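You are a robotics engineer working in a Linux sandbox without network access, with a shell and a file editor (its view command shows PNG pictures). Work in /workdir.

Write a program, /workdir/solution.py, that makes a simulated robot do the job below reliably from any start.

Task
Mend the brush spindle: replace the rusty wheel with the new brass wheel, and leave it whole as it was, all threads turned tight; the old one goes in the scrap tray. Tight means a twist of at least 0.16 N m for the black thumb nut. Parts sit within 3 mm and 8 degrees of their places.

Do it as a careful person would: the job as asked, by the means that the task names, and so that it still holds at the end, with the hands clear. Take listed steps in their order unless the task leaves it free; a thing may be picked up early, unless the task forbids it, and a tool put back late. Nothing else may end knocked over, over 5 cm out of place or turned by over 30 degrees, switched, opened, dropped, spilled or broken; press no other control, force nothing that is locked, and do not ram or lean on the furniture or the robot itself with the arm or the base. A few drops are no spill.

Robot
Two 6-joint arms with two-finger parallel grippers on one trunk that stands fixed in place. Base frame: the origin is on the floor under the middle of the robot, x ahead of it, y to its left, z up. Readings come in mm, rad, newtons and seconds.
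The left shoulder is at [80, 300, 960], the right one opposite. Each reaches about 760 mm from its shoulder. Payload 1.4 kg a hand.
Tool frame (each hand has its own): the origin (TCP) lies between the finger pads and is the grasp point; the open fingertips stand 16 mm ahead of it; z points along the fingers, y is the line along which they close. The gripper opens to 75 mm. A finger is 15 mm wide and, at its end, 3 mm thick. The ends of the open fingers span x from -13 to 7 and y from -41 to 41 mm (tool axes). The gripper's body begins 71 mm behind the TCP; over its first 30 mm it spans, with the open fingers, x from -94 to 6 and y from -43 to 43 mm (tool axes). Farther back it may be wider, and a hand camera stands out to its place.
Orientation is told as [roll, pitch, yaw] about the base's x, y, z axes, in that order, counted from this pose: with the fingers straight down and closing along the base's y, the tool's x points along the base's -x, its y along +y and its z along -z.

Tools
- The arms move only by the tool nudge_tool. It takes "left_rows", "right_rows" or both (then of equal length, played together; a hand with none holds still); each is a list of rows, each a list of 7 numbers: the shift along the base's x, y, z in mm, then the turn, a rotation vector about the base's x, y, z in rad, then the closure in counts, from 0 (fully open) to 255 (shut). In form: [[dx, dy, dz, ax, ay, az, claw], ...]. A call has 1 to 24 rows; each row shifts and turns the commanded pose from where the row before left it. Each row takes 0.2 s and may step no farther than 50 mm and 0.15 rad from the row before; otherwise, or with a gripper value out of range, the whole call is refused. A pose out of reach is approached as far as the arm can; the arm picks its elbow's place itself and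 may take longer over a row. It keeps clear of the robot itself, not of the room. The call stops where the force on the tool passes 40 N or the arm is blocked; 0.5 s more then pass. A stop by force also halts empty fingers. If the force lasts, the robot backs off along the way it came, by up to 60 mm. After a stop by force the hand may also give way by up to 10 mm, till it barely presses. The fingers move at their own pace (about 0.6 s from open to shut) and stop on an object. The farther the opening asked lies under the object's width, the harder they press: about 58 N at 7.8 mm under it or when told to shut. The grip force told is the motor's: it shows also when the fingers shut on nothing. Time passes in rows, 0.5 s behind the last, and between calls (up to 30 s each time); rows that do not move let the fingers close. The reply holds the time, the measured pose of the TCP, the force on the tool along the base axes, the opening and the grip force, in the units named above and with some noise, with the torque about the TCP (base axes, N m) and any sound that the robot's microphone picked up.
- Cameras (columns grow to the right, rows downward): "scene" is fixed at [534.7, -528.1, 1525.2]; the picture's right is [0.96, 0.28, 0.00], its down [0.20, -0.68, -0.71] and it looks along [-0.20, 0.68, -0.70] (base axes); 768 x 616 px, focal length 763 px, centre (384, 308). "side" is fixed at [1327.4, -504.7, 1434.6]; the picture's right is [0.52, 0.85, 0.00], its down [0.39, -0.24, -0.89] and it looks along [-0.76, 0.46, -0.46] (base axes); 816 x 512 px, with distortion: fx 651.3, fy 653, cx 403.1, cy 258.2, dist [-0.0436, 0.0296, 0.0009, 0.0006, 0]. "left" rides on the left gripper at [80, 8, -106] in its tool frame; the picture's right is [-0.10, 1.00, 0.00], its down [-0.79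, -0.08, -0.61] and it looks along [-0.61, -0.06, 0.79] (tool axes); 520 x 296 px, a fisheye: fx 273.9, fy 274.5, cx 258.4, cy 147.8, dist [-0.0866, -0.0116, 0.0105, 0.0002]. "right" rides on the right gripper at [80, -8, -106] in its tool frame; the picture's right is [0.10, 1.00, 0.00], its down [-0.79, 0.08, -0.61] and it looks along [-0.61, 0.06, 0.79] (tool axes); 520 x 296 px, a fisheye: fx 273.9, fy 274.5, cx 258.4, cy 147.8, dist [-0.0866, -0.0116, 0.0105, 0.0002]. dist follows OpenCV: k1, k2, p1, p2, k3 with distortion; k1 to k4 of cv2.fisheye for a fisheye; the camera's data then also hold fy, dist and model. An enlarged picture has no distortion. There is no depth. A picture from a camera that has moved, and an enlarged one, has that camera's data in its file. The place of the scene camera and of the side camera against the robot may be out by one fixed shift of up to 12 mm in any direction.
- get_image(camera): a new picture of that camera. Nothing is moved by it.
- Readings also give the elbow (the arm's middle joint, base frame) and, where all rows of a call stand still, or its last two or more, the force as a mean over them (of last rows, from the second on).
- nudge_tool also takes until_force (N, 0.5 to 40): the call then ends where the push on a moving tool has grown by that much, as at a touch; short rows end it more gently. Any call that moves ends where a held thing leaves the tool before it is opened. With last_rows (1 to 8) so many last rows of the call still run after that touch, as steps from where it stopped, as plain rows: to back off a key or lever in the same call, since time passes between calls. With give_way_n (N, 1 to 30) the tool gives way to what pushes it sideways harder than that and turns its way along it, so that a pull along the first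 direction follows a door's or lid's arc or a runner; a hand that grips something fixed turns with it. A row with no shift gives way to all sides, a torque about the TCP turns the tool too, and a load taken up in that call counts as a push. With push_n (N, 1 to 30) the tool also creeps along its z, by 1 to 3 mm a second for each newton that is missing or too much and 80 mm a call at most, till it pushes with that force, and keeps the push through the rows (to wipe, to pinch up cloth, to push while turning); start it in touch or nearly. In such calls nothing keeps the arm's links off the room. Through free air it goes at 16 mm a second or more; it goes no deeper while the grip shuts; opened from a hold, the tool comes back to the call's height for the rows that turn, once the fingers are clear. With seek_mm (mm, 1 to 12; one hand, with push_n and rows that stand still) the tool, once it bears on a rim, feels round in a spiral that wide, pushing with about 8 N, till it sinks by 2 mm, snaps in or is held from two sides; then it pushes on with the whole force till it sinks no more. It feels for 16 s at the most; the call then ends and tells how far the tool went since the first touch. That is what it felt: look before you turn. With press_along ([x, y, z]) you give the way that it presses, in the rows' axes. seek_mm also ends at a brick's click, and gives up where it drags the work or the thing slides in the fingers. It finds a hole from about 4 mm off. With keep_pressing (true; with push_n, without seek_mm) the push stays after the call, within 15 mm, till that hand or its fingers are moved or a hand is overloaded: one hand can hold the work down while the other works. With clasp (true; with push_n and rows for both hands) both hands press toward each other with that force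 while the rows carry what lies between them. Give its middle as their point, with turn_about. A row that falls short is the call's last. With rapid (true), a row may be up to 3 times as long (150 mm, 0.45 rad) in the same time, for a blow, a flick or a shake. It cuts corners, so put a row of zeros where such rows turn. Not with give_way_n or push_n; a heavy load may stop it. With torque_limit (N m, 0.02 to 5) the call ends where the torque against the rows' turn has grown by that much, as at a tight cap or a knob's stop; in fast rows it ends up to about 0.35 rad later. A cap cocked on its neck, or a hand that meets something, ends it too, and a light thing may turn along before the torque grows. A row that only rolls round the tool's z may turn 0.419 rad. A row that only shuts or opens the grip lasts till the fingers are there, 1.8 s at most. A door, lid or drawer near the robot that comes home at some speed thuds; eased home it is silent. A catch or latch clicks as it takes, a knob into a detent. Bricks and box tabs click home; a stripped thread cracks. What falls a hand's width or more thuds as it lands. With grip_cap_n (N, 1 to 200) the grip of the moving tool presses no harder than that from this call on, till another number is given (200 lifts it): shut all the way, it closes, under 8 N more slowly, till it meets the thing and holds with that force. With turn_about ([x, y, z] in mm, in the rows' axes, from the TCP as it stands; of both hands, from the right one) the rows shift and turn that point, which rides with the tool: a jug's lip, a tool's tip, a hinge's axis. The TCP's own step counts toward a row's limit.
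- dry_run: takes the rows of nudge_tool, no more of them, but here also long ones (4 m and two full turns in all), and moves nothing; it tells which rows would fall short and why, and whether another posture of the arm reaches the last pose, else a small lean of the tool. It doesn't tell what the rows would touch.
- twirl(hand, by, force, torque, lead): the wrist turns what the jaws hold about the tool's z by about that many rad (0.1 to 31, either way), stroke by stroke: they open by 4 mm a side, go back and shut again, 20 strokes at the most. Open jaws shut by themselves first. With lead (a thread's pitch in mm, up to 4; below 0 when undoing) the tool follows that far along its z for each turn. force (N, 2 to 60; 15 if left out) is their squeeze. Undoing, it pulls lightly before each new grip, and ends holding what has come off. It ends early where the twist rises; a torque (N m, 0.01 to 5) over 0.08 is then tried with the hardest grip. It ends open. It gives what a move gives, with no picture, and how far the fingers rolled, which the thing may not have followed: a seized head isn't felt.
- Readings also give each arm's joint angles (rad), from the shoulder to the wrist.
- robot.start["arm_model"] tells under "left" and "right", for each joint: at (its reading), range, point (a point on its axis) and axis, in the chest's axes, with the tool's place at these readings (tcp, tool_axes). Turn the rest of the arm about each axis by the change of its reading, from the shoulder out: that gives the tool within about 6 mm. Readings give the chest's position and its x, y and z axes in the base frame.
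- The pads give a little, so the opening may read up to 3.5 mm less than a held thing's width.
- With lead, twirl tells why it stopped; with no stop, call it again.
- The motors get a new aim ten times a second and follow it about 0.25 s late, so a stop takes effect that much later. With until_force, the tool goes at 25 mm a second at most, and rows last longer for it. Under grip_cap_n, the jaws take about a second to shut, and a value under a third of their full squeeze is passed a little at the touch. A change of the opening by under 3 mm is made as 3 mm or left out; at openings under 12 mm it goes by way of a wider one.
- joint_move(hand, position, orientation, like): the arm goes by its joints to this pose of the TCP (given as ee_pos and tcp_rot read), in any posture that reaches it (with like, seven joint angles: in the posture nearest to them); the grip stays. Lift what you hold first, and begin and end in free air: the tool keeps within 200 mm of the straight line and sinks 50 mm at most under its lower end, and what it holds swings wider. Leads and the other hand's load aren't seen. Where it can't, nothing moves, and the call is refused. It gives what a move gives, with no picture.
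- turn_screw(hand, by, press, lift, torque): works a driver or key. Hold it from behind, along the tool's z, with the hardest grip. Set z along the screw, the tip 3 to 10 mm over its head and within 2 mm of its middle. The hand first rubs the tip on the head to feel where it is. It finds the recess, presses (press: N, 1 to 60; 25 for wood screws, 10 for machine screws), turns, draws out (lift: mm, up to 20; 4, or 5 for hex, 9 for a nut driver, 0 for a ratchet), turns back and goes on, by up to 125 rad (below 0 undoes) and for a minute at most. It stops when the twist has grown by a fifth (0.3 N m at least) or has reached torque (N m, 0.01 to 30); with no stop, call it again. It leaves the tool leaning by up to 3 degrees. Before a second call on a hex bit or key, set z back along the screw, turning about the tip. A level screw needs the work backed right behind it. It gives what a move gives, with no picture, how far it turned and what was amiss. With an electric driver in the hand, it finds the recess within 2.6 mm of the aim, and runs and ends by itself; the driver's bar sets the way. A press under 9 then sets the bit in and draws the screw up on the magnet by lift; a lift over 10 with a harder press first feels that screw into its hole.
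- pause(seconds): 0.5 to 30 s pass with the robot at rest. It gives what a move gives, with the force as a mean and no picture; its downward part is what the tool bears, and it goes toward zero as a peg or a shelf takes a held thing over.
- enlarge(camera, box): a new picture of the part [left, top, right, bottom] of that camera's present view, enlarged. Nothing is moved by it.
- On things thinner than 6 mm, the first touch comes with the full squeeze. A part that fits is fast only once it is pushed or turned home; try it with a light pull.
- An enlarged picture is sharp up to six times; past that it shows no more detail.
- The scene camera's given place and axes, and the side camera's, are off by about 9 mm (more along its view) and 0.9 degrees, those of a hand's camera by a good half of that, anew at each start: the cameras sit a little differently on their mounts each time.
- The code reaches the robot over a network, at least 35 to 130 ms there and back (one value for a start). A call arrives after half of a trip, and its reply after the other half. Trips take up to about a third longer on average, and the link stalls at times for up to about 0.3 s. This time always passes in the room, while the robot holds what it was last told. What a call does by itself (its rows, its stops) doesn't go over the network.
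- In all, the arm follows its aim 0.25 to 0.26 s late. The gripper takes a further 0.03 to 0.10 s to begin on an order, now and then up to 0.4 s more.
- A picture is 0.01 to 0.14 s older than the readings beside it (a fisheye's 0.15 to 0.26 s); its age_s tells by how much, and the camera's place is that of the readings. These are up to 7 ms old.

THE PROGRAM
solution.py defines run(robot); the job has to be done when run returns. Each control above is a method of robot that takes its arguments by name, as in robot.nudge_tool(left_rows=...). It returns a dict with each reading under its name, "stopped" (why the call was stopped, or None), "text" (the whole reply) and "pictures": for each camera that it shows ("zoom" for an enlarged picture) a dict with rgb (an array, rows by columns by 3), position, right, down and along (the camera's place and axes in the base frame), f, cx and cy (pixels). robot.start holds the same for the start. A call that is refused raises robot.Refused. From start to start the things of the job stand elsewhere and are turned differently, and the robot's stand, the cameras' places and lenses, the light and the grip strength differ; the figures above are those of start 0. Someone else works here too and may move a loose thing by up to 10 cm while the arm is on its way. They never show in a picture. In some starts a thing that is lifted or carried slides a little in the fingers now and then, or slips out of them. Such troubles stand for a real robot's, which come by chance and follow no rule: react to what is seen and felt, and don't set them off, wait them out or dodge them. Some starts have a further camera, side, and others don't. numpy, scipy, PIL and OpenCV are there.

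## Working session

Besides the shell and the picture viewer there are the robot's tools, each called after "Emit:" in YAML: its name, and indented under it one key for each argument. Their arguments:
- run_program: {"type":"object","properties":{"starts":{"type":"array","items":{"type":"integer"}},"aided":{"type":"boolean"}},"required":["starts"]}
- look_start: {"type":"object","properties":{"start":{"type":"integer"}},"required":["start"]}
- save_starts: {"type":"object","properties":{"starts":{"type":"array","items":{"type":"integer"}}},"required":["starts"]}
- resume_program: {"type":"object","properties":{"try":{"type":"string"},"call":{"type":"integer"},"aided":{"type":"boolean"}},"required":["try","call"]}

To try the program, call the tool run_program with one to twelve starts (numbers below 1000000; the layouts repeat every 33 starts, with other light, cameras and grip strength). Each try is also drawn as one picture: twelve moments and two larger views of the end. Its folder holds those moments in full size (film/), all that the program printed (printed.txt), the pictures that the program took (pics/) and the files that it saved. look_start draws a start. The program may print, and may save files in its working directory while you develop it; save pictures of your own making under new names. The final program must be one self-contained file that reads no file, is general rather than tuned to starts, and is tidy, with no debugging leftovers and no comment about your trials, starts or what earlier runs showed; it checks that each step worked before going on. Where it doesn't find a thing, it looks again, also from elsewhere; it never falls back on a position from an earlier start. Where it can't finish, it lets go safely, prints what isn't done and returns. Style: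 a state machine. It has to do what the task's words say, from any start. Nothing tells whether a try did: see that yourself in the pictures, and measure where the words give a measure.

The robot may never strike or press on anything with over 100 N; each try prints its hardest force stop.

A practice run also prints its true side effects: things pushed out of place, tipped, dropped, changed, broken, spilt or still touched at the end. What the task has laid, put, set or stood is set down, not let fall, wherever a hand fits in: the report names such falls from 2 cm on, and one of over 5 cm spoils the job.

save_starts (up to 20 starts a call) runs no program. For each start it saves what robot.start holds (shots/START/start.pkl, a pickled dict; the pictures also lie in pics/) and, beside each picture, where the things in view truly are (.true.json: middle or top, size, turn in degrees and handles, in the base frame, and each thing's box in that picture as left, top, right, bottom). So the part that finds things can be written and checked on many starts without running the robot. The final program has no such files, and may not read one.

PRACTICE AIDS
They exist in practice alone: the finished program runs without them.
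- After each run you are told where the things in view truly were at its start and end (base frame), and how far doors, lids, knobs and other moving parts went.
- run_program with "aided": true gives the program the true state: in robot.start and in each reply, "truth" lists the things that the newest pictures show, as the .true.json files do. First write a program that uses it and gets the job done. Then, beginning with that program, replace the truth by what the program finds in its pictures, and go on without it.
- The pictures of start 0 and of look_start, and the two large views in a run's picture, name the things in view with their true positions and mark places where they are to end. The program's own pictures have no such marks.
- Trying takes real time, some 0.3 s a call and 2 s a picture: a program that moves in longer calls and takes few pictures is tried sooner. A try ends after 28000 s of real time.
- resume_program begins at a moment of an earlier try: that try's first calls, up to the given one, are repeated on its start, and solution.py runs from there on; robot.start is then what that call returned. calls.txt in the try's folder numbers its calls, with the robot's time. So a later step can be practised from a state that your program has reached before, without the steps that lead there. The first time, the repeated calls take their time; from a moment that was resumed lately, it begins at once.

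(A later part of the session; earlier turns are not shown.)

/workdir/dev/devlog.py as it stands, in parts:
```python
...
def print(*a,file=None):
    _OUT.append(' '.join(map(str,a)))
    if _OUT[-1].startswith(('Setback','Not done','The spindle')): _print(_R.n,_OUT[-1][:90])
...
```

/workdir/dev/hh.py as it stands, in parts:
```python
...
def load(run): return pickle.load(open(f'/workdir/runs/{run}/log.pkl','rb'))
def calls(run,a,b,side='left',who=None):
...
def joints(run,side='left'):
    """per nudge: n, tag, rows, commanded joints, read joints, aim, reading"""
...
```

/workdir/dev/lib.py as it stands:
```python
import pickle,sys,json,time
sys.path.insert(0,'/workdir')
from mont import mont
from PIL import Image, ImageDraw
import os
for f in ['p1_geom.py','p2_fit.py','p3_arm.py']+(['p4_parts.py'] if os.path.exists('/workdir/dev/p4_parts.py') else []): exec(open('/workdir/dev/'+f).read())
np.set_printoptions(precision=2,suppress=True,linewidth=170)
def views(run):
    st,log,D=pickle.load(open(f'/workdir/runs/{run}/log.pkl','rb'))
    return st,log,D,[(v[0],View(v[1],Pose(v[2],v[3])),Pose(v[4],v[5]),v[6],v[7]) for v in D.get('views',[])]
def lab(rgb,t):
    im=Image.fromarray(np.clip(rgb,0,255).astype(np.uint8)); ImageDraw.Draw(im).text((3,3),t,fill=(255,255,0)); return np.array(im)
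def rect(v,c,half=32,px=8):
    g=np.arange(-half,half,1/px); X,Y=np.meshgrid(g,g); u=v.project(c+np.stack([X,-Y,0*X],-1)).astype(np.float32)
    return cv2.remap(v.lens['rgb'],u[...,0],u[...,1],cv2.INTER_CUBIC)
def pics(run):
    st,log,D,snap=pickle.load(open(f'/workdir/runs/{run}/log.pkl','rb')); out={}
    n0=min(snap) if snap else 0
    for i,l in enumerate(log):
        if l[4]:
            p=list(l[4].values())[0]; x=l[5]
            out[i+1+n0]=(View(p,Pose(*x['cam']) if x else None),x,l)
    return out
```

```bash
cd /workdir/runs; for s in 12 13 22; do echo "######## $s"; cut -c1-170 015_start$s/trace.txt | head -70; done
```

```text
######## 12
== 0 t=0 survey ['rusty', 'red', 'flange', 'nut'] None []
   27 learnt [392.65 149.16 751.43] [-0.   -0.29 -0.82 -3.42 -1.    4.86] [-4.15 -1.85  2.51] [ 0.3 -0.3]
== 37 t=32 unscrew ['rusty', 'red', 'flange', 'nut'] None [([375.0, 156.0, 860.0], -45.0, 0)]
   40 track 100 1.0 [-0.63 -0.83  0.12] [0.06 0.08 0.14]
   52 stroke 101.44 -0.06 [  0.91   0.94 106.52]
   56 track 101 1.0 [ 0.87  0.32 -0.33] [0.06 0.07 0.12]
   60 stroke 102.49 -0.04 [  0.31   0.15 107.95]
   64 track 101 1.0 [ 0.01 -0.43  0.2 ] [0.06 0.07 0.12]
   67 stroke 103.13 -0.04 [  0.01   0.76 107.95]
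   71 track 100 1.0 [ 0.05 -0.13  0.07] [0.06 0.08 0.12]
   76 stroke 103.87 -0.02 [  0.27   0.7  108.28]
   80 track 101 1.0 [-0.16 -0.8   0.04] [0.06 0.07 0.12]
   86 stroke 104.61 -0.03 [ -0.01   1.12 109.52]
   90 track 101 1.0 [-0.61  0.07  0.12] [0.06 0.08 0.12]
   94 stroke 105.28 -0.02 [  1.12   1.98 110.12]
   98 track 100 1.0 [ 0.6   0.36 -0.33] [0.06 0.07 0.12]
   103 stroke 106.11 -0.03 [ -0.05   1.52 111.49]
   107 track 100 1.0 [0.2  0.47 0.09] [0.07 0.08 0.12]
   116 stroke 106.77 -0.05 [ -0.15   0.26 111.11]
   120 track 101 1.0 [-0.19  0.06  0.02] [0.06 0.07 0.12]
   124 stroke 107.61 -0.02 [  0.55   0.96 113.23]
   128 track 101 1.0 [-0.05 -0.04 -0.12] [0.06 0.08 0.12]
   133 stroke 108.34 -0.04 [ -0.42   0.25 113.94]
   137 track 102 1.0 [-0.28 -0.17  0.19] [0.06 0.08 0.12]
   142 stroke 108.96 -0.02 [ -0.49   0.97 114.52]
   145 pull 3.1 -2.35 2.65
   146 track 109 1.0 [-1.07  0.8   0.42] [0.07 0.08 0.13]
== 146 t=220 lift_off ['rusty', 'red', 'flange', 'nut'] nut [([371.0, 157.0, 872.0], 105.0, 0)]
   148 hold nut 48 19 [-0.19 -0.51  0.64] 0.69
   149 track 107 1.0 [ 0.36  0.81 -0.34] [0.06 0.08 0.13]
== 149 t=222 park ['rusty', 'red', 'flange'] nut [([371.0, 156.0, 895.0], 105.0, 1)]
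   155 hold nut 48 18 [-0.18 -0.03  0.12] 0.29
   174 put nut -2.68 [ 0.5   0.58 -2.48]
== 176 t=245 take_off ['rusty', 'red', 'flange'] None [([375.0, 156.0, 845.0], -45.0, 0)]
   180 track 60 1.0 [ 1.07 -2.05 -0.07] [0.25 0.2  0.33]
   180 on shaft flange 4.0 1.0
== 191 t=262 lift_off ['rusty', 'red', 'flange'] flange [([374.0, 156.0, 845.0], -45.0, 0)]
   193 hold flange 35 33 [ 0.33 -0.1  -0.39] 0.75
   194 track 60 1.0 [ 0.23  0.04 -0.04] [0.25 0.19 0.32]
== 194 t=264 park ['rusty', 'red'] flange [([370.0, 156.0, 891.0], -45.0, 1)]
   201 hold flange 30 33 [ 0.12 -0.13 -0.18] 1.18
   219 put flange 0.46 [ 0.25 -0.39  0.57]
== 221 t=286 take_off ['rusty', 'red'] None [([374.0, 155.0, 832.0], -45.0, 0)]
   225 track 60 1.0 [ 0.05  0.72 -0.4 ] [0.25 0.19 0.32]
   225 on shaft red wheel 4.0 1.0
== 236 t=302 lift_off ['rusty', 'red'] red wheel [([375.0, 156.0, 832.0], -45.0, 0)]
   238 hold red wheel 48 28 [ 1.48 -0.6  -0.23] 0.6
   239 track 60 1.0 [-0.01  0.    0.44] [0.25 0.2  0.32]
== 239 t=305 park ['rusty'] red wheel [([373.0, 156.0, 894.0], -45.0, 1)]
   245 hold red wheel 45 29 [ 0.   -0.07 -0.14] 1.1
   263 put red wheel -2.02 [-0.97  0.77 -1.46]
== 265 t=326 take_off ['rusty'] None [([375.0, 156.0, 818.0], -45.0, 0)]
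   269 track 58 1.0 [-0.42 -0.77 -0.01] [0.27 0.21 0.35]
   269 on shaft rusty wheel 4.0 1.0
== 279 t=341 lift_off ['rusty'] rusty wheel [([374.0, 155.0, 818.0], -45.0, 0)]
   281 hold rusty wheel 46 0 [ 0.22 -0.86  1.25] 2.6
   282 track 59 1.0 [0.59 0.76 0.23] [0.25 0.2  0.32]
== 282 t=345 park [] rusty wheel [([373.0, 154.0, 892.0], -44.0, 1)]
   289 hold rusty wheel 46 0 [-0.01 -0.06 -0.01] 3.12
   306 put rusty wheel 0.2 [ 1.16 -0.4   1.7 ]
== 308 t=366 take_scrap [] None [([285.0, 42.0, 756.0], -67.0, 0)]
   324 learnt [376.33 158.74 748.67] [-0.01 -0.03  0.78 -1.48 -0.76 -1.48] [-0.82  2.14  2.44] [ 0.25 -0.31]
   327 tray score 0.94 [ 487.33 -147.26  746.67]
   330 tray score 0.94 [ 484.33 -153.26  746.67]
   354 touch rusty wheel 0.11 [-0.66 -2.12  0.  ]
   358 hold rusty wheel 48 0 [-0.97 -1.27 -0.5 ] 0.38
== 358 t=411 lay_in_tray [] rusty wheel [([284.0, 39.0, 792.0], -67.0, 1)]
   361 tray score 0.76 [ 484.33 -156.26  746.67]
   363 hold rusty wheel 48 0 [-0.07 -0.05  0.03] 0.55
   383 put rusty wheel -3.07 [ 0.85  0.13 -3.06]
######## 13
== 0 t=0 survey ['rusty', 'red', 'flange', 'nut'] None []
   27 learnt [505.78 163.57 747.08] [-0.    0.18  0.57  2.8   2.79  0.14] [ 3.37 -3.26 -5.26] [ 0.19 -0.24]
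== 37 t=34 unscrew ['rusty', 'red', 'flange', 'nut'] None [([516.0, 156.0, 860.0], -45.0, 0)]
   40 track 100 1.0 [-0.18  0.41  0.32] [0.08 0.1  0.17]
   50 stroke 101.73 -0.08 [ -0.14   1.   106.62]
   54 track 100 1.0 [-0.72 -0.08 -0.06] [0.1  0.11 0.15]
   57 stroke 102.69 -0.03 [ -0.07   0.95 107.81]
   61 track 99 1.0 [-0.02  0.57  0.03] [0.09 0.1  0.15]
   66 stroke 103.4 -0.02 [  0.07   0.9  108.19]
   70 track 100 1.0 [-0.03 -0.    0.03] [0.09 0.11 0.16]
   75 stroke 104.13 0.0 [  0.64   1.15 109.3 ]
   79 track 101 1.0 [-0.06 -0.11 -0.12] [0.1  0.11 0.16]
   85 stroke 104.88 -0.09 [ -0.12   0.75 110.73]
   89 track 101 1.0 [ 0.38 -1.37  0.55] [0.08 0.1  0.15]
   99 stroke 105.66 -0.08 [ -0.59   0.72 109.92]
   104 track 100 1.0 [-0.13  1.14 -0.24] [0.09 0.1  0.15]
   107 stroke 106.39 -0.01 [  0.33   1.46 112.83]
   111 track 100 1.0 [ 0.24 -0.29 -0.05] [0.08 0.1  0.15]
   122 stroke 106.93 -0.01 [ -0.54   0.21 112.12]
   126 track 99 1.0 [-0.51  0.05 -0.44] [0.09 0.11 0.16]
   130 stroke 107.78 -0.01 [ -0.34   1.63 113.96]
   134 track 98 0.99 [0.43 0.86 0.7 ] [0.09 0.11 0.16]
   140 stroke 108.62 -0.02 [ -0.54   0.26 114.56]
   144 track 100 1.0 [-0.52 -0.97 -0.32] [0.09 0.11 0.16]
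   149 stroke 109.26 0.0 [ -4.41   0.77 113.89]
   151 pull 5.06 1.83 3.31
   152 track 102 1.0 [-0.24  1.13  0.2 ] [0.08 0.1  0.14]
== 152 t=234 lift_off ['rusty', 'red', 'flange', 'nut'] nut [([513.0, 156.0, 874.0], 107.0, 1)]
   154 hold nut 48 21 [-0.11 -0.24  0.54] 1.1
   155 track 101 1.0 [ 0.37  0.9  -0.03] [0.08 0.1  0.15]
== 155 t=237 park ['rusty', 'red', 'flange'] nut [([510.0, 157.0, 898.0], 108.0, 1)]
   161 hold nut 48 16 [ 0.33 -0.12 -0.19] 0.82
   179 put nut 0.78 [-0.12 -0.26  1.08]
== 181 t=260 take_off ['rusty', 'red', 'flange'] None [([516.0, 156.0, 845.0], -45.0, 0)]
   185 track 62 1.0 [ 0.95 -0.79 -0.56] [0.19 0.07 0.3 ]
   185 on shaft flange 4.0 1.0
== 196 t=277 lift_off ['rusty', 'red', 'flange'] flange [([516.0, 156.0, 845.0], -45.0, 0)]
   198 hold flange 37 33 [0.28 0.01 0.22] 0.97
   199 track 89 1.0 [-0.43 -1.31  0.73] [0.09 0.06 0.18]
== 199 t=280 park ['rusty', 'red'] flange [([510.0, 158.0, 890.0], -45.0, 1)]
Setback: the left arm does not reach
== 202 t=281 recover ['rusty', 'red'] flange [([506.0, 159.0, 892.0], -45.0, 2)]
== 207 t=286 park ['rusty', 'red'] flange [([425.0, 184.0, 939.0], -45.0, 2)]
Setback: the left arm does not reach
== 209 t=286 recover ['rusty', 'red'] flange [([425.0, 184.0, 939.0], -45.0, 2)]
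== 214 t=290 park ['rusty', 'red'] flange [([425.0, 184.0, 940.0], -45.0, 2)]
   220 hold flange 31 33 [-0.1   0.06  0.1 ] 2.45
   238 put flange 2.07 [ 1.66 -1.12  2.6 ]
== 240 t=312 take_off ['rusty', 'red'] None [([516.0, 156.0, 832.0], -45.0, 0)]
Setback: the left arm does not reach
== 241 t=314 recover ['rusty', 'red'] None [([516.0, 156.0, 832.0], -45.0, 0)]
   249 track 62 1.0 [0.02 0.06 0.55] [0.18 0.07 0.28]
   249 on shaft red wheel 4.0 1.0
== 249 t=322 take_off ['rusty', 'red'] None [([516.0, 156.0, 832.0], -45.0, 0)]
   252 track 77 1.0 [-0.26 -0.23 -0.15] [0.11 0.07 0.21]
   252 on shaft red wheel 4.0 1.0
== 271 t=342 lift_off ['rusty', 'red'] red wheel [([516.0, 156.0, 833.0], -45.0, 0)]
   273 hold red wheel 46 30 [-0.   -0.02  0.76] 0.69
   274 track 88 1.0 [ 0.4  -0.17  1.2 ] [0.09 0.06 0.19]
== 274 t=345 park ['rusty'] red wheel [([511.0, 158.0, 892.0], -45.0, 1)]
   280 hold red wheel 48 29 [-0.19 -0.    0.03] 0.95
   299 put red wheel -1.06 [ 3.89  0.54 -0.84]
== 301 t=368 take_off ['rusty'] None [([516.0, 156.0, 818.0], -45.0, 0)]
   305 track 77 1.0 [-0.49 -1.46 -1.19] [0.11 0.07 0.21]
   305 on shaft rusty wheel 4.0 1.0
== 317 t=387 lift_off ['rusty'] rusty wheel [([516.0, 156.0, 818.0], -45.0, 0)]
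   319 hold rusty wheel 48 0 [-2.95  0.95 -0.01] 1.45
   320 track 83 1.0 [-0.07 -0.11  1.25] [0.1  0.07 0.2 ]
== 320 t=391 park [] rusty wheel [([509.0, 158.0, 893.0], -45.0, 1)]
   !! stopped 324 stopped in row 5 (left hand): the held thing left the tool; the commanded pose is now the measured one
######## 22
== 0 t=0 survey ['rusty', 'red', 'flange', 'nut'] None []
Setback: the left arm cannot measure the spindle
== 69 t=69 recover ['rusty', 'red', 'flange', 'nut'] None [([552.0, 262.0, 860.0], -45.0, 0)]
== 70 t=71 survey ['rusty', 'red', 'flange', 'nut'] None [([552.0, 262.0, 860.0], -45.0, 0)]
Setback: the left arm cannot measure the spindle
== 137 t=139 recover ['rusty', 'red', 'flange', 'nut'] None [([552.0, 262.0, 860.0], -45.0, 0)]
== 138 t=141 survey ['rusty', 'red', 'flange', 'nut'] None [([552.0, 262.0, 860.0], -45.0, 0)]
Setback: the left arm cannot measure the spindle
== 205 t=207 recover ['rusty', 'red', 'flange', 'nut'] None [([552.0, 262.0, 860.0], -45.0, 0)]
== 206 t=209 survey ['rusty', 'red', 'flange', 'nut'] None [([552.0, 262.0, 860.0], -45.0, 0)]
Setback: the left arm cannot measure the spindle
== 273 t=278 recover ['rusty', 'red', 'flange', 'nut'] None [([552.0, 262.0, 860.0], -45.0, 0)]
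== 274 t=280 survey ['rusty', 'red', 'flange', 'nut'] None [([552.0, 262.0, 860.0], -45.0, 0)]
Setback: the left arm cannot measure the spindle
== 341 t=348 recover ['rusty', 'red', 'flange', 'nut'] None [([552.0, 262.0, 860.0], -45.0, 0)]
== 342 t=350 survey ['rusty', 'red', 'flange', 'nut'] None [([552.0, 262.0, 860.0], -45.0, 0)]
Setback: the left arm cannot measure the spindle
Not done: lay the rusty wheel in the scrap tray, take the nut off, take the flange off, take the red wheel off, take the rusty wheel off, mount the brass wheel, mount the
```

```bash
cd /workdir/runs; cut -c1-150 015_start24/trace.txt | grep -v track | head -150
```

```text
== 0 t=0 survey ['rusty', 'red', 'flange', 'nut'] None []
   27 learnt [385.95 154.27 754.48] [-0.   -0.33 -1.23 -0.89  0.26  3.25] [  2.84   2.19 -13.11] [ 0.19 -0.25]
== 42 t=33 unscrew ['rusty', 'red', 'flange', 'nut'] None [([375.0, 156.0, 860.0], -45.0, 0)]
   57 stroke 100.92 -0.06 [  1.72   0.86 106.33]
   66 stroke 101.76 -0.05 [  0.87   1.71 108.56]
   75 stroke 102.7 -0.04 [  0.3    1.12 108.25]
   82 stroke 103.52 -0.1 [  0.02   1.26 109.65]
   91 stroke 104.14 -0.03 [ -0.1    0.58 109.87]
   99 stroke 105.06 0.0 [  1.44   1.   110.52]
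   107 stroke 105.62 -0.01 [  0.72   1.72 111.97]
   115 stroke 106.44 -0.03 [  0.75   1.42 113.84]
   125 stroke 107.15 -0.02 [  0.85   0.99 112.62]
   133 stroke 107.82 -0.05 [  1.07   1.04 113.93]
   142 stroke 108.65 -0.05 [  0.39   0.25 113.6 ]
   151 stroke 109.26 -0.02 [  0.4    1.01 114.99]
   155 pull 4.93 -3.05 3.24
== 156 t=235 lift_off ['rusty', 'red', 'flange', 'nut'] nut [([373.0, 155.0, 871.0], -80.0, 3)]
   158 hold nut 48 18 [-1.15 -1.26 -1.57] 3.41
== 159 t=237 park ['rusty', 'red', 'flange'] nut [([371.0, 154.0, 892.0], -80.0, 3)]
   165 hold nut 48 20 [-0.06  0.01  0.06] 2.85
   184 put nut -3.96 [-0.55 -0.06 -3.14]
== 186 t=259 take_off ['rusty', 'red', 'flange'] None [([374.0, 156.0, 845.0], -45.0, 0)]
   190 on shaft flange 4.0 1.0
== 201 t=276 lift_off ['rusty', 'red', 'flange'] flange [([374.0, 156.0, 845.0], -44.0, 0)]
   203 hold flange 34 33 [ 0.43 -0.16 -0.49] 0.82
== 204 t=279 park ['rusty', 'red'] flange [([372.0, 154.0, 891.0], -44.0, 1)]
   210 hold flange 30 34 [ 0.47 -0.53 -0.55] 0.69
   228 put flange 1.82 [-0.59 -0.06  1.95]
== 230 t=300 take_off ['rusty', 'red'] None [([374.0, 155.0, 832.0], -45.0, 0)]
   234 on shaft red wheel 4.0 1.0
== 246 t=318 lift_off ['rusty', 'red'] red wheel [([374.0, 156.0, 832.0], -45.0, 0)]
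   248 hold red wheel 45 32 [ 1.33 -0.67 -0.53] 0.24
== 249 t=321 park ['rusty'] red wheel [([375.0, 155.0, 895.0], -44.0, 0)]
   255 hold red wheel 47 31 [ 0.97 -1.14 -0.12] 0.36
   275 put red wheel -0.59 [ 2.5  -1.56 -0.35]
== 277 t=343 take_off ['rusty'] None [([374.0, 156.0, 818.0], -45.0, 0)]
   281 on shaft rusty wheel 4.0 1.0
== 294 t=362 lift_off ['rusty'] rusty wheel [([374.0, 156.0, 818.0], -45.0, 0)]
   296 hold rusty wheel 48 0 [-0.58 -0.47  1.62] 3.48
== 297 t=366 park [] rusty wheel [([375.0, 154.0, 902.0], -45.0, 1)]
   303 hold rusty wheel 47 0 [-1.22  0.88  1.01] 3.31
   322 put rusty wheel 4.14 [-0.32 -0.21  6.56]
== 324 t=388 take_scrap [] None [([433.0, 23.0, 756.0], -57.0, 0)]
   341 learnt [375.47 155.17 750.95] [ 0.   -0.23  0.49 -0.27  0.45  0.11] [-5.67  4.15  1.57] [ 0.25 -0.32]
   344 tray score 0.95 [ 477.47 -153.83  748.95]
   347 tray score 0.95 [ 474.47 -156.83  748.95]
   371 touch rusty wheel -0.23 [ 0.68 -0.14 -0.04]
   375 hold rusty wheel 48 0 [ 0.54  0.41 -0.37] 1.31
== 375 t=436 lay_in_tray [] rusty wheel [([430.0, 21.0, 790.0], -57.0, 1)]
   379 tray score 0.7 [ 474.47 -156.83  748.95]
   381 hold rusty wheel 48 0 [ 0.33  0.13 -0.28] 0.1
   400 put rusty wheel -2.5 [ 0.08 -0.03 -2.3 ]
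== 402 t=460 check_scrap [] None [([475.0, -156.0, 751.0], -79.0, 0)]
   407 tray score 0.96 [ 474.47 -156.83  748.95]
   408 scrap [ 474.47 -156.83  745.95] [ 471.2  -160.42  745.93]
== 408 t=465 fetch [] None [([231.0, 243.0, 756.0], -50.0, 0)]
   479 touch brass wheel -2.67 [ 0.65 -1.01 -0.23]
   483 hold brass wheel 31 48 [ 0.8  -1.59 -0.32] 0.55
== 483 t=514 mount [] brass wheel [([229.0, 239.0, 802.0], -50.0, 0)]
   487 hold brass wheel 39 48 [-0.11  0.03  0.1 ] 0.37
   502 over [ 0.66 -1.2   3.56]
   523 down brass wheel -1.4 [-0.3   1.    1.11] 8.78
   526 on shaft brass wheel 6.0 0.62
== 526 t=551 fetch ['brass'] None [([245.0, 88.0, 756.0], -66.0, 0)]
   551 touch red wheel 0.66 [-2.83 -0.51  0.03]
   555 hold red wheel 48 32 [-0.38  0.24 -1.39] 0.53
== 555 t=575 mount ['brass'] red wheel [([247.0, 87.0, 802.0], -65.0, 0)]
   559 hold red wheel 46 33 [ 0.07 -0.1  -0.15] 0.52
   574 over [-0.13 -0.35  0.56]
   582 down red wheel 22.3 [ -0.01   1.15 -22.59] 9.5
   584 hold red wheel 47 31 [ 0.   -0.01  0.03] 0.3
   594 over [ 0.56 -0.45  0.9 ]
   602 down red wheel 22.1 [  0.85   1.52 -21.39] 9.41
   604 hold red wheel 47 31 [-0.01  0.02  0.02] 0.26
   613 over [-0.33 -0.51 -0.05]
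   630 down red wheel -1.2 [-0.55  1.51  0.77] 10
   633 on shaft red wheel 4.0 1.0
== 633 t=639 fetch ['brass', 'red'] None [([358.0, 9.0, 755.0], -63.0, 0)]
   658 touch flange 2.8 [-2.24  1.61 -0.04]
   671 touch flange 2.87 [ 0.54 -0.22 -0.02]
   675 hold flange 29 33 [ 0.96 -1.02 -0.8 ] 0.55
== 675 t=673 mount ['brass', 'red'] flange [([357.0, 8.0, 796.0], -63.0, 1)]
   679 hold flange 34 32 [ 0.29 -0.12 -0.23] 0.77
   693 over [ 0.03  0.29 -0.29]
   705 down flange -0.7 [0.01 1.04 0.38] 9.01
   708 on shaft flange 4.0 1.0
== 708 t=701 fetch ['brass', 'red', 'flange'] None [([308.0, 291.0, 758.0], -147.0, 0)]
   734 touch nut -2.61 [ 0.65 -0.65 -0.08]
   738 hold nut 48 18 [0.71 0.15 0.01] 0.93
== 738 t=726 mount ['brass', 'red', 'flange'] nut [([308.0, 290.0, 804.0], -146.0, 0)]
   742 hold nut 48 17 [ 0.13  0.1  -0.19] 0.14
   757 over [-0.38  0.16  0.48]
   762 down nut 1.3 [-0.95  0.39 -1.87] 8.95
== 762 t=748 start_thread ['brass', 'red', 'flange'] nut [([374.0, 156.0, 868.0], -80.0, 0)]
   763 started 0.09 [  0.5    0.33 109.79]
   771 pull 0.61 -14.62 8.95
== 773 t=761 tighten ['brass', 'red', 'flange', 'nut'] None [([374.0, 156.0, 867.0], 103.0, 0)]
   785 stroke 108.81 [0.04 0.02 0.03] [  1.13   1.1  112.12]
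   801 stroke 108.22 [0.05 0.05 0.01] [  0.73   1.57 113.11]
   814 stroke 107.38 [0.06 0.03 0.06] [  0.55  -0.07 111.47]
   826 stroke 106.68 [0.1  0.05 0.01] [  0.42   0.92 111.44]
   842 stroke 105.98 [0.01 0.01 0.03] [ -1.    -1.15 110.69]
Setback: the nut is not on the shaft
== 846 t=871 recover ['brass', 'red', 'flange', 'nut'] None [([374.0, 156.0, 864.0], -66.0, 0)]
== 854 t=880 tighten ['brass', 'red', 'flange', 'nut'] None [([374.0, 156.0, 864.0], -66.0, 0)]
   874 stroke 105.08 [0.05 0.05 0.06] [  0.16  -1.   108.94]
   889 stroke 104.38 [0.12 0.04 0.06] [ -0.02  -0.21 107.24]
   903 stroke 103.65 [0.06 0.08 0.03] [ -0.32   0.25 108.06]
   931 stroke 102.52 [ 0.06  0.08  0.05  0.03  0.04  0.06  0.04  0.08  0.03  0.08  0.05  0.02  0.09  0.03 -0.01] [ -0.98  -1.07 106.19]
   948 stroke 102.12 [0.04 0.13 0.29 0.49 0.22 0.46] [  4.02  -2.   108.97]
== 949 t=1003 finish ['brass', 'red', 'flange', 'nut'] None [([374.0, 156.0, 860.0], -106.0, 0)]
   951 final None
Setback: the nut is not on its seat
== 951 t=1005 recover ['brass', 'red', 'flange', 'nut'] None [([374.0, 156.0, 860.0], -106.0, 0)]
== 959 t=1012 tighten ['brass', 'red', 'flange', 'nut'] None [([374.0, 156.0, 860.0], -106.0, 0)]
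   979 stroke 101.89 [0.44 0.47 0.19 0.54] [  4.48  -2.   106.85]
== 980 t=1036 finish ['brass', 'red', 'flange', 'nut'] None [([377.0, 156.0, 860.0], -109.0, 0)]
Setback: the spindle is not where it was
== 982 t=1038 recover ['brass', 'red', 'flange', 'nut'] None [([377.0, 156.0, 860.0], -109.0, 0)]
== 990 t=1044 finish ['brass', 'red', 'flange', 'nut'] None [([377.0, 156.0, 860.0], -109.0, 0)]
   992 final 101.7
The spindle is mended and the rusty wheel lies in the scrap tray.
```

```bash
cd /workdir/runs; for s in 12 13; do echo "######## $s"; cut -c1-170 015_start$s/trace.txt | tail -n +71 | head -70; done; cd ../dev; python3 - <<'E'
exec(open('hh.py').read())
st,log,D,snap=load('015_start12')
for i,l in enumerate(log):
    ks=[k for k in l[3] if 'reach' in k or 'short' in k]
    if ks and l[0]!='dry_run': print(i+1,l[1],[(k,l[3][k]) for k in ks], l[3]['left_ee_pos'])
E
```

```text
######## 12
== 385 t=436 check_scrap [] None [([483.0, -158.0, 751.0], -105.0, 0)]
   390 tray score 0.94 [ 484.33 -156.26  746.67]
   391 scrap [ 484.33 -156.26  743.67] [ 481.54 -159.47  743.67]
== 391 t=440 fetch [] None [([255.0, 343.0, 756.0], 57.0, 0)]
   426 touch brass wheel 2.63 [-0.66 -4.21 -0.67]
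   440 touch brass wheel 2.22 [2.43 1.   0.  ]
   444 hold brass wheel 45 37 [ 1.68  2.79 -2.07] 2.25
== 444 t=479 mount [] brass wheel [([252.0, 343.0, 808.0], 57.0, 0)]
   447 track 61 1.0 [ 1.42 -1.22  0.7 ] [0.27 0.2  0.35]
   448 hold brass wheel 43 48 [ 2.99 -1.29 -2.26] 0.77
Setback: the brass wheel has slid in the fingers
== 448 t=485 recover [] brass wheel [([373.0, 155.0, 907.0], -23.0, 1)]
== 453 t=489 park [] brass wheel [([299.0, 187.0, 950.0], -24.0, 1)]
   459 hold brass wheel 38 48 [ 0.65 -0.69 -0.62] 1.35
   479 put brass wheel 0.92 [-0.96  2.53  1.69]
== 481 t=511 fetch [] None [([229.0, 116.0, 756.0], -46.0, 0)]
   504 touch brass wheel 12.69 [-8.79  9.76 -0.5 ]
   511 touch brass wheel 33.39 None
Setback: the brass wheel is not between the fingers
== 511 t=532 recover [] None [([229.0, 116.0, 756.0], -46.0, 0)]
   519 track 59 1.0 [ 0.97 -1.08  0.04] [0.27 0.2  0.37]
   519 on shaft brass wheel 50.0 0.0
== 523 t=542 fetch [] None [([229.0, 116.0, 756.0], -46.0, 0)]
   529 touch brass wheel 62.96 None
Setback: the brass wheel is not between the fingers
== 529 t=547 recover [] None [([229.0, 116.0, 756.0], -46.0, 0)]
   537 track 60 1.0 [ 0.83 -1.44  0.48] [0.26 0.19 0.36]
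   537 on shaft brass wheel 50.0 0.0
== 541 t=557 fetch [] None [([229.0, 116.0, 756.0], -46.0, 0)]
   547 touch brass wheel 62.37 None
Setback: the brass wheel is not between the fingers
== 547 t=562 recover [] None [([229.0, 116.0, 756.0], -46.0, 0)]
   555 track 60 1.0 [ 0.95 -1.18  0.14] [0.26 0.2  0.35]
   555 on shaft brass wheel 50.0 0.0
== 559 t=572 fetch [] None [([229.0, 116.0, 756.0], -46.0, 0)]
   568 touch brass wheel 52.03 None
Setback: the brass wheel is not between the fingers
== 568 t=580 recover [] None [([229.0, 116.0, 756.0], -46.0, 0)]
   576 track 59 1.0 [ 0.56 -1.02  0.31] [0.26 0.2  0.36]
   576 on shaft brass wheel 50.0 0.0
== 580 t=589 fetch [] None [([229.0, 116.0, 756.0], -46.0, 0)]
   603 touch brass wheel 11.3 [-8.87  7.77 -0.17]
   618 touch brass wheel 13.69 None
Setback: the brass wheel is not between the fingers
Not done: mount the brass wheel, mount the red wheel, mount the flange, mount the nut, tighten the nut
######## 13
   !! sound 324 thud
Setback: the left arm stopped short: stopped in row 5 (left hand): the held thing left the tool; the commanded pose is now the measured one
== 324 t=395 recover [] rusty wheel [([424.0, 143.0, 762.0], -46.0, 14)]
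   333 track 71 1.0 [-0.14 -0.42  0.49] [0.12 0.08 0.22]
   333 on shaft rusty wheel 50.0 0.0
== 337 t=406 take_scrap [] None [([424.0, 143.0, 762.0], -46.0, 14)]
   353 learnt [517.64 157.72 750.31] [ 0.02 -0.15  0.25 -0.66 -0.27 -0.73] [ 4.04 -3.1  -2.39] [ 0.21 -0.3 ]
   356 tray score 0.92 [ 619.64 -142.28  748.31]
   359 tray score 0.95 [ 622.64 -145.28  748.31]
   390 touch rusty wheel 1.1 [-1.7  -1.18 -0.07]
   394 hold rusty wheel 48 0 [-0.59 -0.64 -1.  ] 1.09
== 394 t=462 lay_in_tray [] rusty wheel [([397.0, 93.0, 788.0], -47.0, 1)]
   398 tray score 0.86 [ 622.64 -145.28  748.31]
   400 hold rusty wheel 44 0 [-0.16 -0.08  0.01] 2.15
   419 put rusty wheel -1.68 [ 2.58  1.23 -0.23]
== 421 t=488 check_scrap [] None [([622.0, -146.0, 751.0], -81.0, 0)]
   426 tray score 0.95 [ 622.64 -145.28  748.31]
   427 scrap [ 622.64 -145.28  745.31] [ 621.71 -145.8   745.28]
== 427 t=492 fetch [] None [([410.0, 291.0, 756.0], 2.0, 0)]
   454 touch brass wheel 1.18 [-1.15 -1.23 -0.16]
   458 hold brass wheel 43 48 [-0.72  0.07 -1.34] 1.3
== 458 t=523 mount [] brass wheel [([407.0, 293.0, 793.0], 2.0, 1)]
   461 track 73 1.0 [-0.41 -0.57  1.19] [0.11 0.08 0.21]
   462 hold brass wheel 40 48 [ 0.06 -0.05 -0.13] 0.06
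   473 over [0.69 0.26 0.14]
   495 down brass wheel -1.7 [0.64 0.28 0.36] 2.53
   498 track 74 1.0 [1.68 1.76 0.66] [0.11 0.07 0.21]
   498 on shaft brass wheel 4.0 0.71
== 498 t=560 fetch ['brass'] None [([505.0, 303.0, 756.0], -26.0, 0)]
   521 touch red wheel 0.55 [-1.28 -1.38 -0.2 ]
   525 hold red wheel 48 28 [-0.08  0.   -1.08] 0.55
== 525 t=584 mount ['brass'] red wheel [([503.0, 304.0, 792.0], -26.0, 0)]
   528 track 68 1.0 [-1.45 -1.42 -0.76] [0.12 0.09 0.23]
   529 hold red wheel 48 30 [0.1  0.02 0.06] 0.88
   541 over [ 0.84 -0.11  1.41]
   558 down red wheel -1.0 [ 0.05 -0.71  0.11] 3.41
   561 track 74 1.0 [0.24 0.2  0.54] [0.11 0.07 0.21]
   561 on shaft red wheel 4.0 1.0
== 561 t=616 fetch ['brass', 'red'] None [([508.0, 8.0, 755.0], -61.0, 0)]
Setback: the left arm does not reach
== 563 t=618 recover ['brass', 'red'] None [([508.0, 8.0, 755.0], -61.0, 0)]
   571 track 73 1.0 [-0.17  0.56  0.67] [0.11 0.08 0.21]
   571 on shaft flange 22.0 0.15
== 575 t=627 fetch ['brass', 'red'] None [([508.0, 8.0, 755.0], -61.0, 0)]
   599 touch flange 2.6 [-2.48  0.41 -0.17]
   611 touch flange 2.48 [-1.18 -0.2  -0.13]
   615 hold flange 35 33 [ 0.86 -0.55 -0.37] 0.9
== 615 t=663 mount ['brass', 'red'] flange [([504.0, 11.0, 785.0], -61.0, 1)]
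Setback: the left arm does not reach
   624 hold flange 34 33 [ 0.26 -0.19 -0.23] 1.36
   641 put flange 1.15 [0.45 0.4  1.48]
Not done: mount the flange, mount the nut, tighten the nut
424 fetch [('left hand out of reach, approached as far as the arm can', "row 1 (row 1: the arm would meet the robot's body; short by 3.0 mm and 0.0 rad)")] [249.2, 337.4, 763.5]
437 fetch [('left hand out of reach, approached as far as the arm can', "row 1 (row 1: the arm would meet the robot's body; short by 3.0 mm and 0.0 rad)")] [246.1, 333.0, 763.4]
616 fetch [('left hand out of reach, approached as far as the arm can', "row 1 (row 1: the arm would meet the robot's body; short by 3.0 mm and 0.0 rad)")] [227.9, 138.2, 772.5]
```

```bash
cd /workdir/dev; python3 - <<'E' | cut -c1-190
exec(open('hh.py').read())
calls('015_start12',409,450)
print()
calls('015_start12',481,530)
E
```

```text
409 1 [ 3.59 -0.04 -3.    0.   -0.01 -0.  ] -> [247.6, 338.7, 799.6] [  5. -12.  51.] F [1.7, -0.8, 0.1] op 69.0  
410 1 [ 0.2  -1.01 -3.    0.   -0.   -0.  ] -> [250.9, 338.4, 797.7] [  5. -12.  51.] F [-2.5, 0.7, 1.1] op 69.0  
411 1 [-1.81 -0.75 -3.    0.    0.   -0.  ] -> [247.9, 336.6, 794.4] [  5. -12.  51.] F [1.3, 0.0, 0.0] op 69.0  
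412 1 [-0.05  0.4  -3.    0.   -0.    0.  ] -> [249.3, 336.1, 792.3] [  5. -12.  51.] F [0.5, -0.1, 0.1] op 69.0  
413 1 [-0.91  0.73 -3.    0.    0.    0.  ] -> [249.1, 336.4, 788.8] [  5. -12.  51.] F [0.0, 0.4, 1.0] op 69.0  
414 1 [-0.83  0.53 -3.    0.    0.    0.  ] -> [248.2, 337.0, 786.6] [  5. -12.  51.] F [-0.1, 0.3, 1.1] op 69.0  
415 1 [-0.32  0.14 -3.    0.   -0.   -0.  ] -> [248.1, 337.7, 783.2] [  5. -12.  51.] F [0.4, -0.4, 1.4] op 69.0  
416 1 [-0.29 -0.33 -3.    0.   -0.   -0.  ] -> [247.1, 337.4, 779.4] [  5. -12.  51.] F [-0.1, -0.8, 0.4] op 69.0  
417 1 [ 0.27 -0.14 -3.   -0.   -0.   -0.  ] -> [246.7, 337.4, 776.6] [  5. -12.  51.] F [0.2, -0.2, 1.0] op 69.0  
418 1 [ 0.48 -0.16 -3.    0.   -0.   -0.  ] -> [247.9, 336.6, 773.8] [  5. -12.  51.] F [-1.1, 0.2, 1.6] op 69.0  
419 1 [-0.27  0.41 -3.   -0.    0.    0.  ] -> [247.1, 337.5, 770.3] [  5. -12.  51.] F [1.1, 0.1, -0.2] op 69.0  
420 1 [ 0.17 -0.21 -3.   -0.   -0.    0.  ] -> [248.1, 337.7, 767.1] [  5. -12.  51.] F [-0.5, 0.6, 0.0] op 69.0  
421 1 [-0.46 -0.35 -3.   -0.   -0.   -0.  ] -> [248.2, 337.4, 765.1] [  5. -12.  51.] F [0.0, -0.2, 0.2] op 69.0  
422 1 [-0.54 -0.16 -3.   -0.   -0.   -0.  ] -> [249.2, 337.4, 763.5] [  5. -12.  51.] F [0.7, -0.9, 3.9] op 71.9  
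423 1 [-1.15 -0.17 -3.   -0.    0.    0.  ] -> [249.2, 337.4, 763.5] [  5. -12.  51.] F [1.4, -0.2, 3.9] op 71.9  
424 1 [ 0.  0. -3. -0.  0.  0.] -> [249.2, 337.4, 763.5] [  5. -12.  51.] F [0.9, -1.0, 3.2] op 71.9  
425 1 [0.  0.  7.4 0.  0.  0. ] -> [246.2, 337.5, 768.0] [  5. -12.  51.] F [1.2, 0.2, -1.7] op 72.2  
426 enlarge 
427 4 [-0.28 -0.59 18.58 -0.01  0.   -0.  ] -> [245.4, 337.1, 785.4] [  5. -12.  51.] F [-0.9, 0.2, -1.3] op 72.2  
428 1 [ 0.  0. -3.  0. -0.  0.] -> [246.4, 337.2, 784.9] [  5. -12.  51.] F [-0.5, 0.1, 0.4] op 72.2  
429 1 [ 0.  0. -3.  0.  0.  0.] -> [247.4, 337.3, 782.5] [  5. -12.  51.] F [-0.2, 0.1, -0.4] op 72.2  
430 1 [-0.94 -2.37 -3.    0.    0.    0.  ] -> [245.7, 335.6, 778.7] [  5. -12.  51.] F [-0.5, 1.5, 1.2] op 72.2  
431 1 [ 0.04 -1.28 -3.    0.    0.    0.  ] -> [245.9, 335.1, 775.0] [  5. -12.  51.] F [-0.4, 0.6, 0.5] op 72.2  
432 1 [-0.13 -0.94 -3.    0.    0.    0.  ] -> [244.8, 333.8, 772.1] [  5. -12.  51.] F [0.2, 0.4, 0.6] op 72.2  
433 1 [ 0.5 -0.1 -3.   0.   0.   0. ] -> [245.1, 333.4, 768.3] [  5. -12.  51.] F [-0.3, 0.4, 0.6] op 72.2  
434 1 [ 0.27  0.19 -3.    0.   -0.   -0.  ] -> [246.7, 332.4, 766.3] [  5. -12.  51.] F [0.4, 0.2, 0.7] op 72.2  
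435 1 [-0.71  0.87 -3.    0.    0.   -0.  ] -> [245.9, 332.6, 764.3] [  5. -12.  51.] F [0.2, 0.2, 2.0] op 72.2  
436 1 [-0.25  0.73 -3.    0.    0.   -0.  ] -> [246.1, 333.2, 763.4] [  5. -12.  51.] F [0.8, 0.0, 2.9] op 72.2  
437 1 [-0.38  0.34 -3.   -0.    0.   -0.  ] -> [246.1, 333.0, 763.4] [  5. -12.  51.] F [0.1, 0.0, 3.4] op 71.9  
438 1 [ 0.  0. -3. -0.  0. -0.] -> [246.1, 333.0, 763.4] [  5. -12.  51.] F [0.4, 0.1, 3.1] op 71.9  
439 1 [0.  0.  7.9 0.  0.  0. ] -> [243.5, 332.8, 767.8] [  5. -12.  51.] F [-0.1, -0.7, -1.6] op 72.2  
440 enlarge 
441 1 [0. 0. 0. 0. 0. 0.] -> [243.8, 334.0, 769.1] [  5. -12.  51.] F [-0.4, -0.5, -0.2] op 54.8  
442 2 [0. 0. 0. 0. 0. 0.] -> [243.8, 334.0, 769.0] [  5. -12.  51.] F [-0.4, -0.1, -0.4] op 54.8  
443 7 [-0.29 -0.87 53.69 -0.    0.    0.  ] -> [242.3, 332.3, 821.3] [  6. -12.  51.] F [0.1, 0.1, -1.4] op 54.8  
444 enlarge 
445 10 [-0.5  -1.56 97.47 -0.    0.   -0.  ] -> [242.1, 330.7, 918.0] [  6. -12.  50.] F [-0.4, 0.6, -1.3] op 54.8  
446 13 [ 126.5  -166.35    1.85   -0.06   -0.01   -1.41] -> [366.3, 167.0, 919.4] [  2. -11. -29.] F [-1.2, -0.2, -0.1] op 54.8  
447 enlarge 
448 enlarge 
449 3 [0. 0. 0. 0. 0. 0.] -> [366.2, 166.8, 919.4] [  2. -11. -29.] F [-0.7, 0.4, -0.8] op 54.8  
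450 2 [-4.38  0.59  9.72  0.01  0.01  0.01] -> [364.3, 167.1, 925.8] [  2. -10. -29.] F [0.0, -0.1, -0.5] op 54.8  

481 6 [-1.14 -0.02 54.49  0.01  0.    0.  ] -> [230.0, 135.1, 826.8] [  2.  -9. -51.] F [-0.6, 0.0, -1.0] op 68.7  
482 1 [0. 0. 0. 0. 0. 0.] -> [230.6, 133.5, 829.0] [  2.  -9. -51.] F [-1.5, 0.6, -0.9] op 71.9  
483 dry_run every row is in reach
484 3 [ 3.67 -3.48 -9.57 -0.02 -0.01  0.01] -> [236.0, 128.6, 821.5] [  2. -10. -50.] F [0.2, 0.4, 1.2] op 71.9  
485 enlarge 
486 1 [ 0.  0. -3.  0. -0. -0.] -> [235.3, 129.3, 818.7] [  2. -10. -51.] F [0.3, -0.6, 1.1] op 71.9  
487 1 [ 0.  0. -3.  0. -0. -0.] -> [235.4, 129.2, 816.0] [  2. -10. -51.] F [-1.1, 1.9, 0.9] op 71.9  
488 1 [ 0.  0. -3.  0.  0. -0.] -> [235.6, 128.8, 812.0] [  2. -10. -51.] F [0.1, -0.1, 1.1] op 71.9  
489 1 [ 0.  0. -3.  0. -0. -0.] -> [235.3, 128.9, 809.4] [  2. -10. -51.] F [0.5, 0.4, 0.9] op 71.9  
490 1 [ 0.  0. -3.  0. -0. -0.] -> [235.1, 129.0, 806.9] [  2. -10. -51.] F [-1.1, -0.5, 0.9] op 71.9  
491 1 [ 0.  0. -3.  0. -0. -0.] -> [234.9, 129.5, 803.9] [  2. -10. -51.] F [0.2, -0.7, 1.0] op 71.9  
492 1 [ 0.  0. -3.  0. -0. -0.] -> [234.6, 129.1, 800.2] [  2. -10. -51.] F [-0.4, 0.7, -0.5] op 71.9  
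493 1 [ 0.  0. -3.  0. -0. -0.] -> [235.7, 128.7, 797.7] [  2. -10. -51.] F [-0.5, 0.0, 1.6] op 71.9  
494 1 [ 0.  0. -3.  0.  0. -0.] -> [235.1, 128.5, 794.5] [  2. -10. -51.] F [-0.2, 0.5, 1.0] op 71.9  
495 1 [ 0.  0. -3.  0. -0. -0.] -> [235.7, 127.1, 791.1] [  2. -10. -50.] F [0.3, -0.4, 1.1] op 71.9  
496 1 [ 0.  0. -3. -0.  0. -0.] -> [235.1, 127.8, 788.7] [  2. -10. -50.] F [-0.2, 0.0, 1.5] op 71.9  
497 1 [ 0.  0. -3. -0.  0. -0.] -> [235.4, 128.2, 785.6] [  2. -10. -51.] F [0.9, -2.6, 0.2] op 71.9  
498 1 [ 0.  0. -3. -0.  0. -0.] -> [235.7, 127.8, 782.9] [  2. -10. -51.] F [-0.3, -0.2, 2.6] op 71.9  
499 1 [ 0.  0. -3. -0.  0.  0.] -> [235.8, 129.8, 779.4] [  2. -10. -51.] F [-0.5, 0.8, -0.4] op 71.9  
500 1 [ 0.  0. -3. -0. -0. -0.] -> [235.8, 129.1, 777.0] [  2. -10. -51.] F [0.5, 0.9, 0.6] op 71.9  
501 1 [ 0.  0. -3. -0. -0.  0.] -> [235.8, 129.7, 773.8] [  2. -10. -51.] F [-0.2, -0.3, 0.5] op 71.9  
502 1 [ 0.  0. -3. -0. -0. -0.] -> [235.7, 128.7, 773.0] [  2. -10. -51.] F [2.1, -0.3, 9.0] op 71.9  
503 1 [0.   0.   7.48 0.   0.   0.  ] -> [234.4, 130.0, 777.0] [  2. -10. -51.] F [3.1, -1.6, -1.4] op 71.9  
504 enlarge 
505 4 [-0.51 -0.27 27.82  0.    0.    0.  ] -> [233.7, 129.4, 802.1] [  2. -10. -50.] F [0.0, -0.7, -0.3] op 71.9  
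506 1 [-4.67  6.08 -3.   -0.   -0.   -0.  ] -> [229.9, 134.1, 800.1] [  2. -10. -50.] F [1.4, -1.2, -1.3] op 71.9  
507 1 [-2.43  3.27 -3.   -0.   -0.   -0.  ] -> [226.2, 138.1, 797.4] [  2. -10. -50.] F [0.6, -1.9, 0.0] op 71.9  
508 1 [-0.24  0.89 -3.   -0.   -0.   -0.  ] -> [227.0, 138.1, 796.5] [  2. -10. -51.] F [0.7, -1.8, -0.5] op 71.9  
509 1 [ 0.  0. -3.  0. -0. -0.] -> [227.7, 138.1, 794.9] [  2. -11. -50.] F [1.9, -1.7, 0.0] op 71.9  
510 1 [0.   0.   6.08 0.   0.   0.  ] -> [227.3, 139.5, 797.4] [  2. -10. -50.] F [0.7, -0.6, -1.9] op 71.9  
511 enlarge 
512 3 [0. 0. 0. 0. 0. 0.] -> [227.3, 139.4, 797.4] [  2. -10. -50.] F [0.4, -0.5, -0.9] op 71.9  
513 3 [ 0.17 -0.76 19.64 -0.    0.    0.01] -> [226.9, 140.0, 814.7] [  2. -10. -51.] F [-0.3, -0.6, -1.0] op 71.9  
514 dry_run every row is in reach
515 8 [ 60.71  64.2  147.28   0.01   0.02   0.37] -> [290.0, 200.5, 967.0] [  2.  -9. -29.] F [-1.3, 0.0, -0.9] op 71.9  
516 enlarge 
517 1 [0. 0. 0. 0. 0. 0.] -> [290.3, 200.4, 966.6] [  2.  -9. -29.] F [-0.8, 0.4, -0.2] op 74.8  
518 6 [ 86.05 -37.76 -45.64  -0.01  -0.02   0.  ] -> [371.5, 166.0, 923.7] [  2. -10. -29.] F [-1.4, 1.2, -0.1] op 74.8  
519 enlarge 
520 dry_run every row is in reach
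521 9 [-183.99   10.37   27.48    0.04    0.06   -0.37] -> [193.1, 173.3, 949.8] [  1.  -6. -50.] F [0.3, 0.0, 1.3] op 74.8  
522 get_image 
523 enlarge 
524 1 [0. 0. 0. 0. 0. 0.] -> [192.1, 174.5, 949.9] [  1.  -6. -50.] F [-0.1, 0.9, 0.2] op 70.8  
525 dry_run every row is in reach
526 8 [  43.97  -42.69 -127.11   -0.06   -0.06    0.01] -> [230.9, 130.5, 824.1] [  2. -10. -50.] F [-0.3, -0.2, 0.5] op 70.8  
527 enlarge 
528 1 [0.   0.   7.56 0.   0.   0.  ] -> [229.9, 132.9, 826.9] [  2.  -9. -50.] F [-1.6, 1.6, -1.3] op 70.8  
529 enlarge 
530 3 [0. 0. 0. 0. 0. 0.] -> [230.5, 132.8, 827.1] [  2. -10. -50.] F [-0.7, 0.3, -1.4] op 70.8  
```

```bash
cd /workdir/dev; python3 - <<'E' | cut -c1-220
exec(open('hh.py').read())
for s in (24,6,4,13):
  st,log,D,snap=load('015_start%d'%s)
  base=set(log[40][3])|set(log[41][3])
  allk={}
  for i,l in enumerate(log):
    for k in l[3]:
        if 'reach' in k or 'short' in k or 'note' in k: allk.setdefault((l[0],k),[]).append((i+1,str(l[3][k])[:110]))
  print(s)
  for k,v in allk.items(): print('  ',k,len(v),v[:3])
  J=joints('015_start%d'%s)
  # median lag in single-row descents, per 100 calls
  import collections
  d=collections.defaultdict(list)
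  for (n,tag,rows,qc,q,aim,rd),prev in zip(J[1:],J):
      if rows==1 and prev[6].p[2]-rd.p[2]>1.2: d[n//100].append(rd.p[2]-aim.p[2])
  print('   lag',{k:round(float(np.median(v)),1) for k,v in d.items()})
E
```

```text
24
   ('dry_run', 'every row is in reach') 37 [(5, ''), (9, ''), (13, '')]
   ('nudge_tool', 'left hand out of reach, approached as far as the arm can') 1 [(273, "row 1 (row 1: the arm would meet the robot's body; short by 3.0 mm and 0.0 rad)")]
   ('dry_run', 'left hand would fall short') 15 [(433, "row 1, 2 (row 1: the arm would meet the robot's body; short by 89.0 mm and 0.122 rad; no clear posture reaches"), (434, "row 1, 2 (row 1: the arm would meet the rob
   lag {0: 2.0, 1: 1.7, 2: 2.5, 3: 9.1, 4: 8.1, 5: 8.8, 6: 9.2, 7: 7.8, 8: 7.1, 9: 9.3}
6
   ('dry_run', 'every row is in reach') 33 [(5, ''), (9, ''), (13, '')]
   lag {0: 2.4, 1: 0.2, 2: 0.3, 3: 1.2, 4: 0.6, 5: 1.5, 6: 0.3, 7: -3.0, 8: -3.1}
4
   ('dry_run', 'every row is in reach') 38 [(5, ''), (9, ''), (13, '')]
   ('dry_run', 'right hand would fall short') 7 [(434, 'row 1, 2 (row 1: the arm would meet the other arm; short by 101.0 mm and 0.14 rad; no clear posture reaches th'), (435, 'row 1, 2 (row 1: the arm would meet the oth
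   lag {0: 2.2, 1: 3.1, 2: 4.4, 3: 3.2, 4: 2.9, 5: 3.9, 6: 3.7, 7: 2.9, 8: 3.3, 9: 3.8}
13
   ('dry_run', 'every row is in reach') 40 [(5, ''), (9, ''), (13, '')]
   lag {0: 0.2, 1: 1.6, 2: 2.4, 3: 3.6, 4: 1.4, 5: 2.1, 6: -0.1}
```

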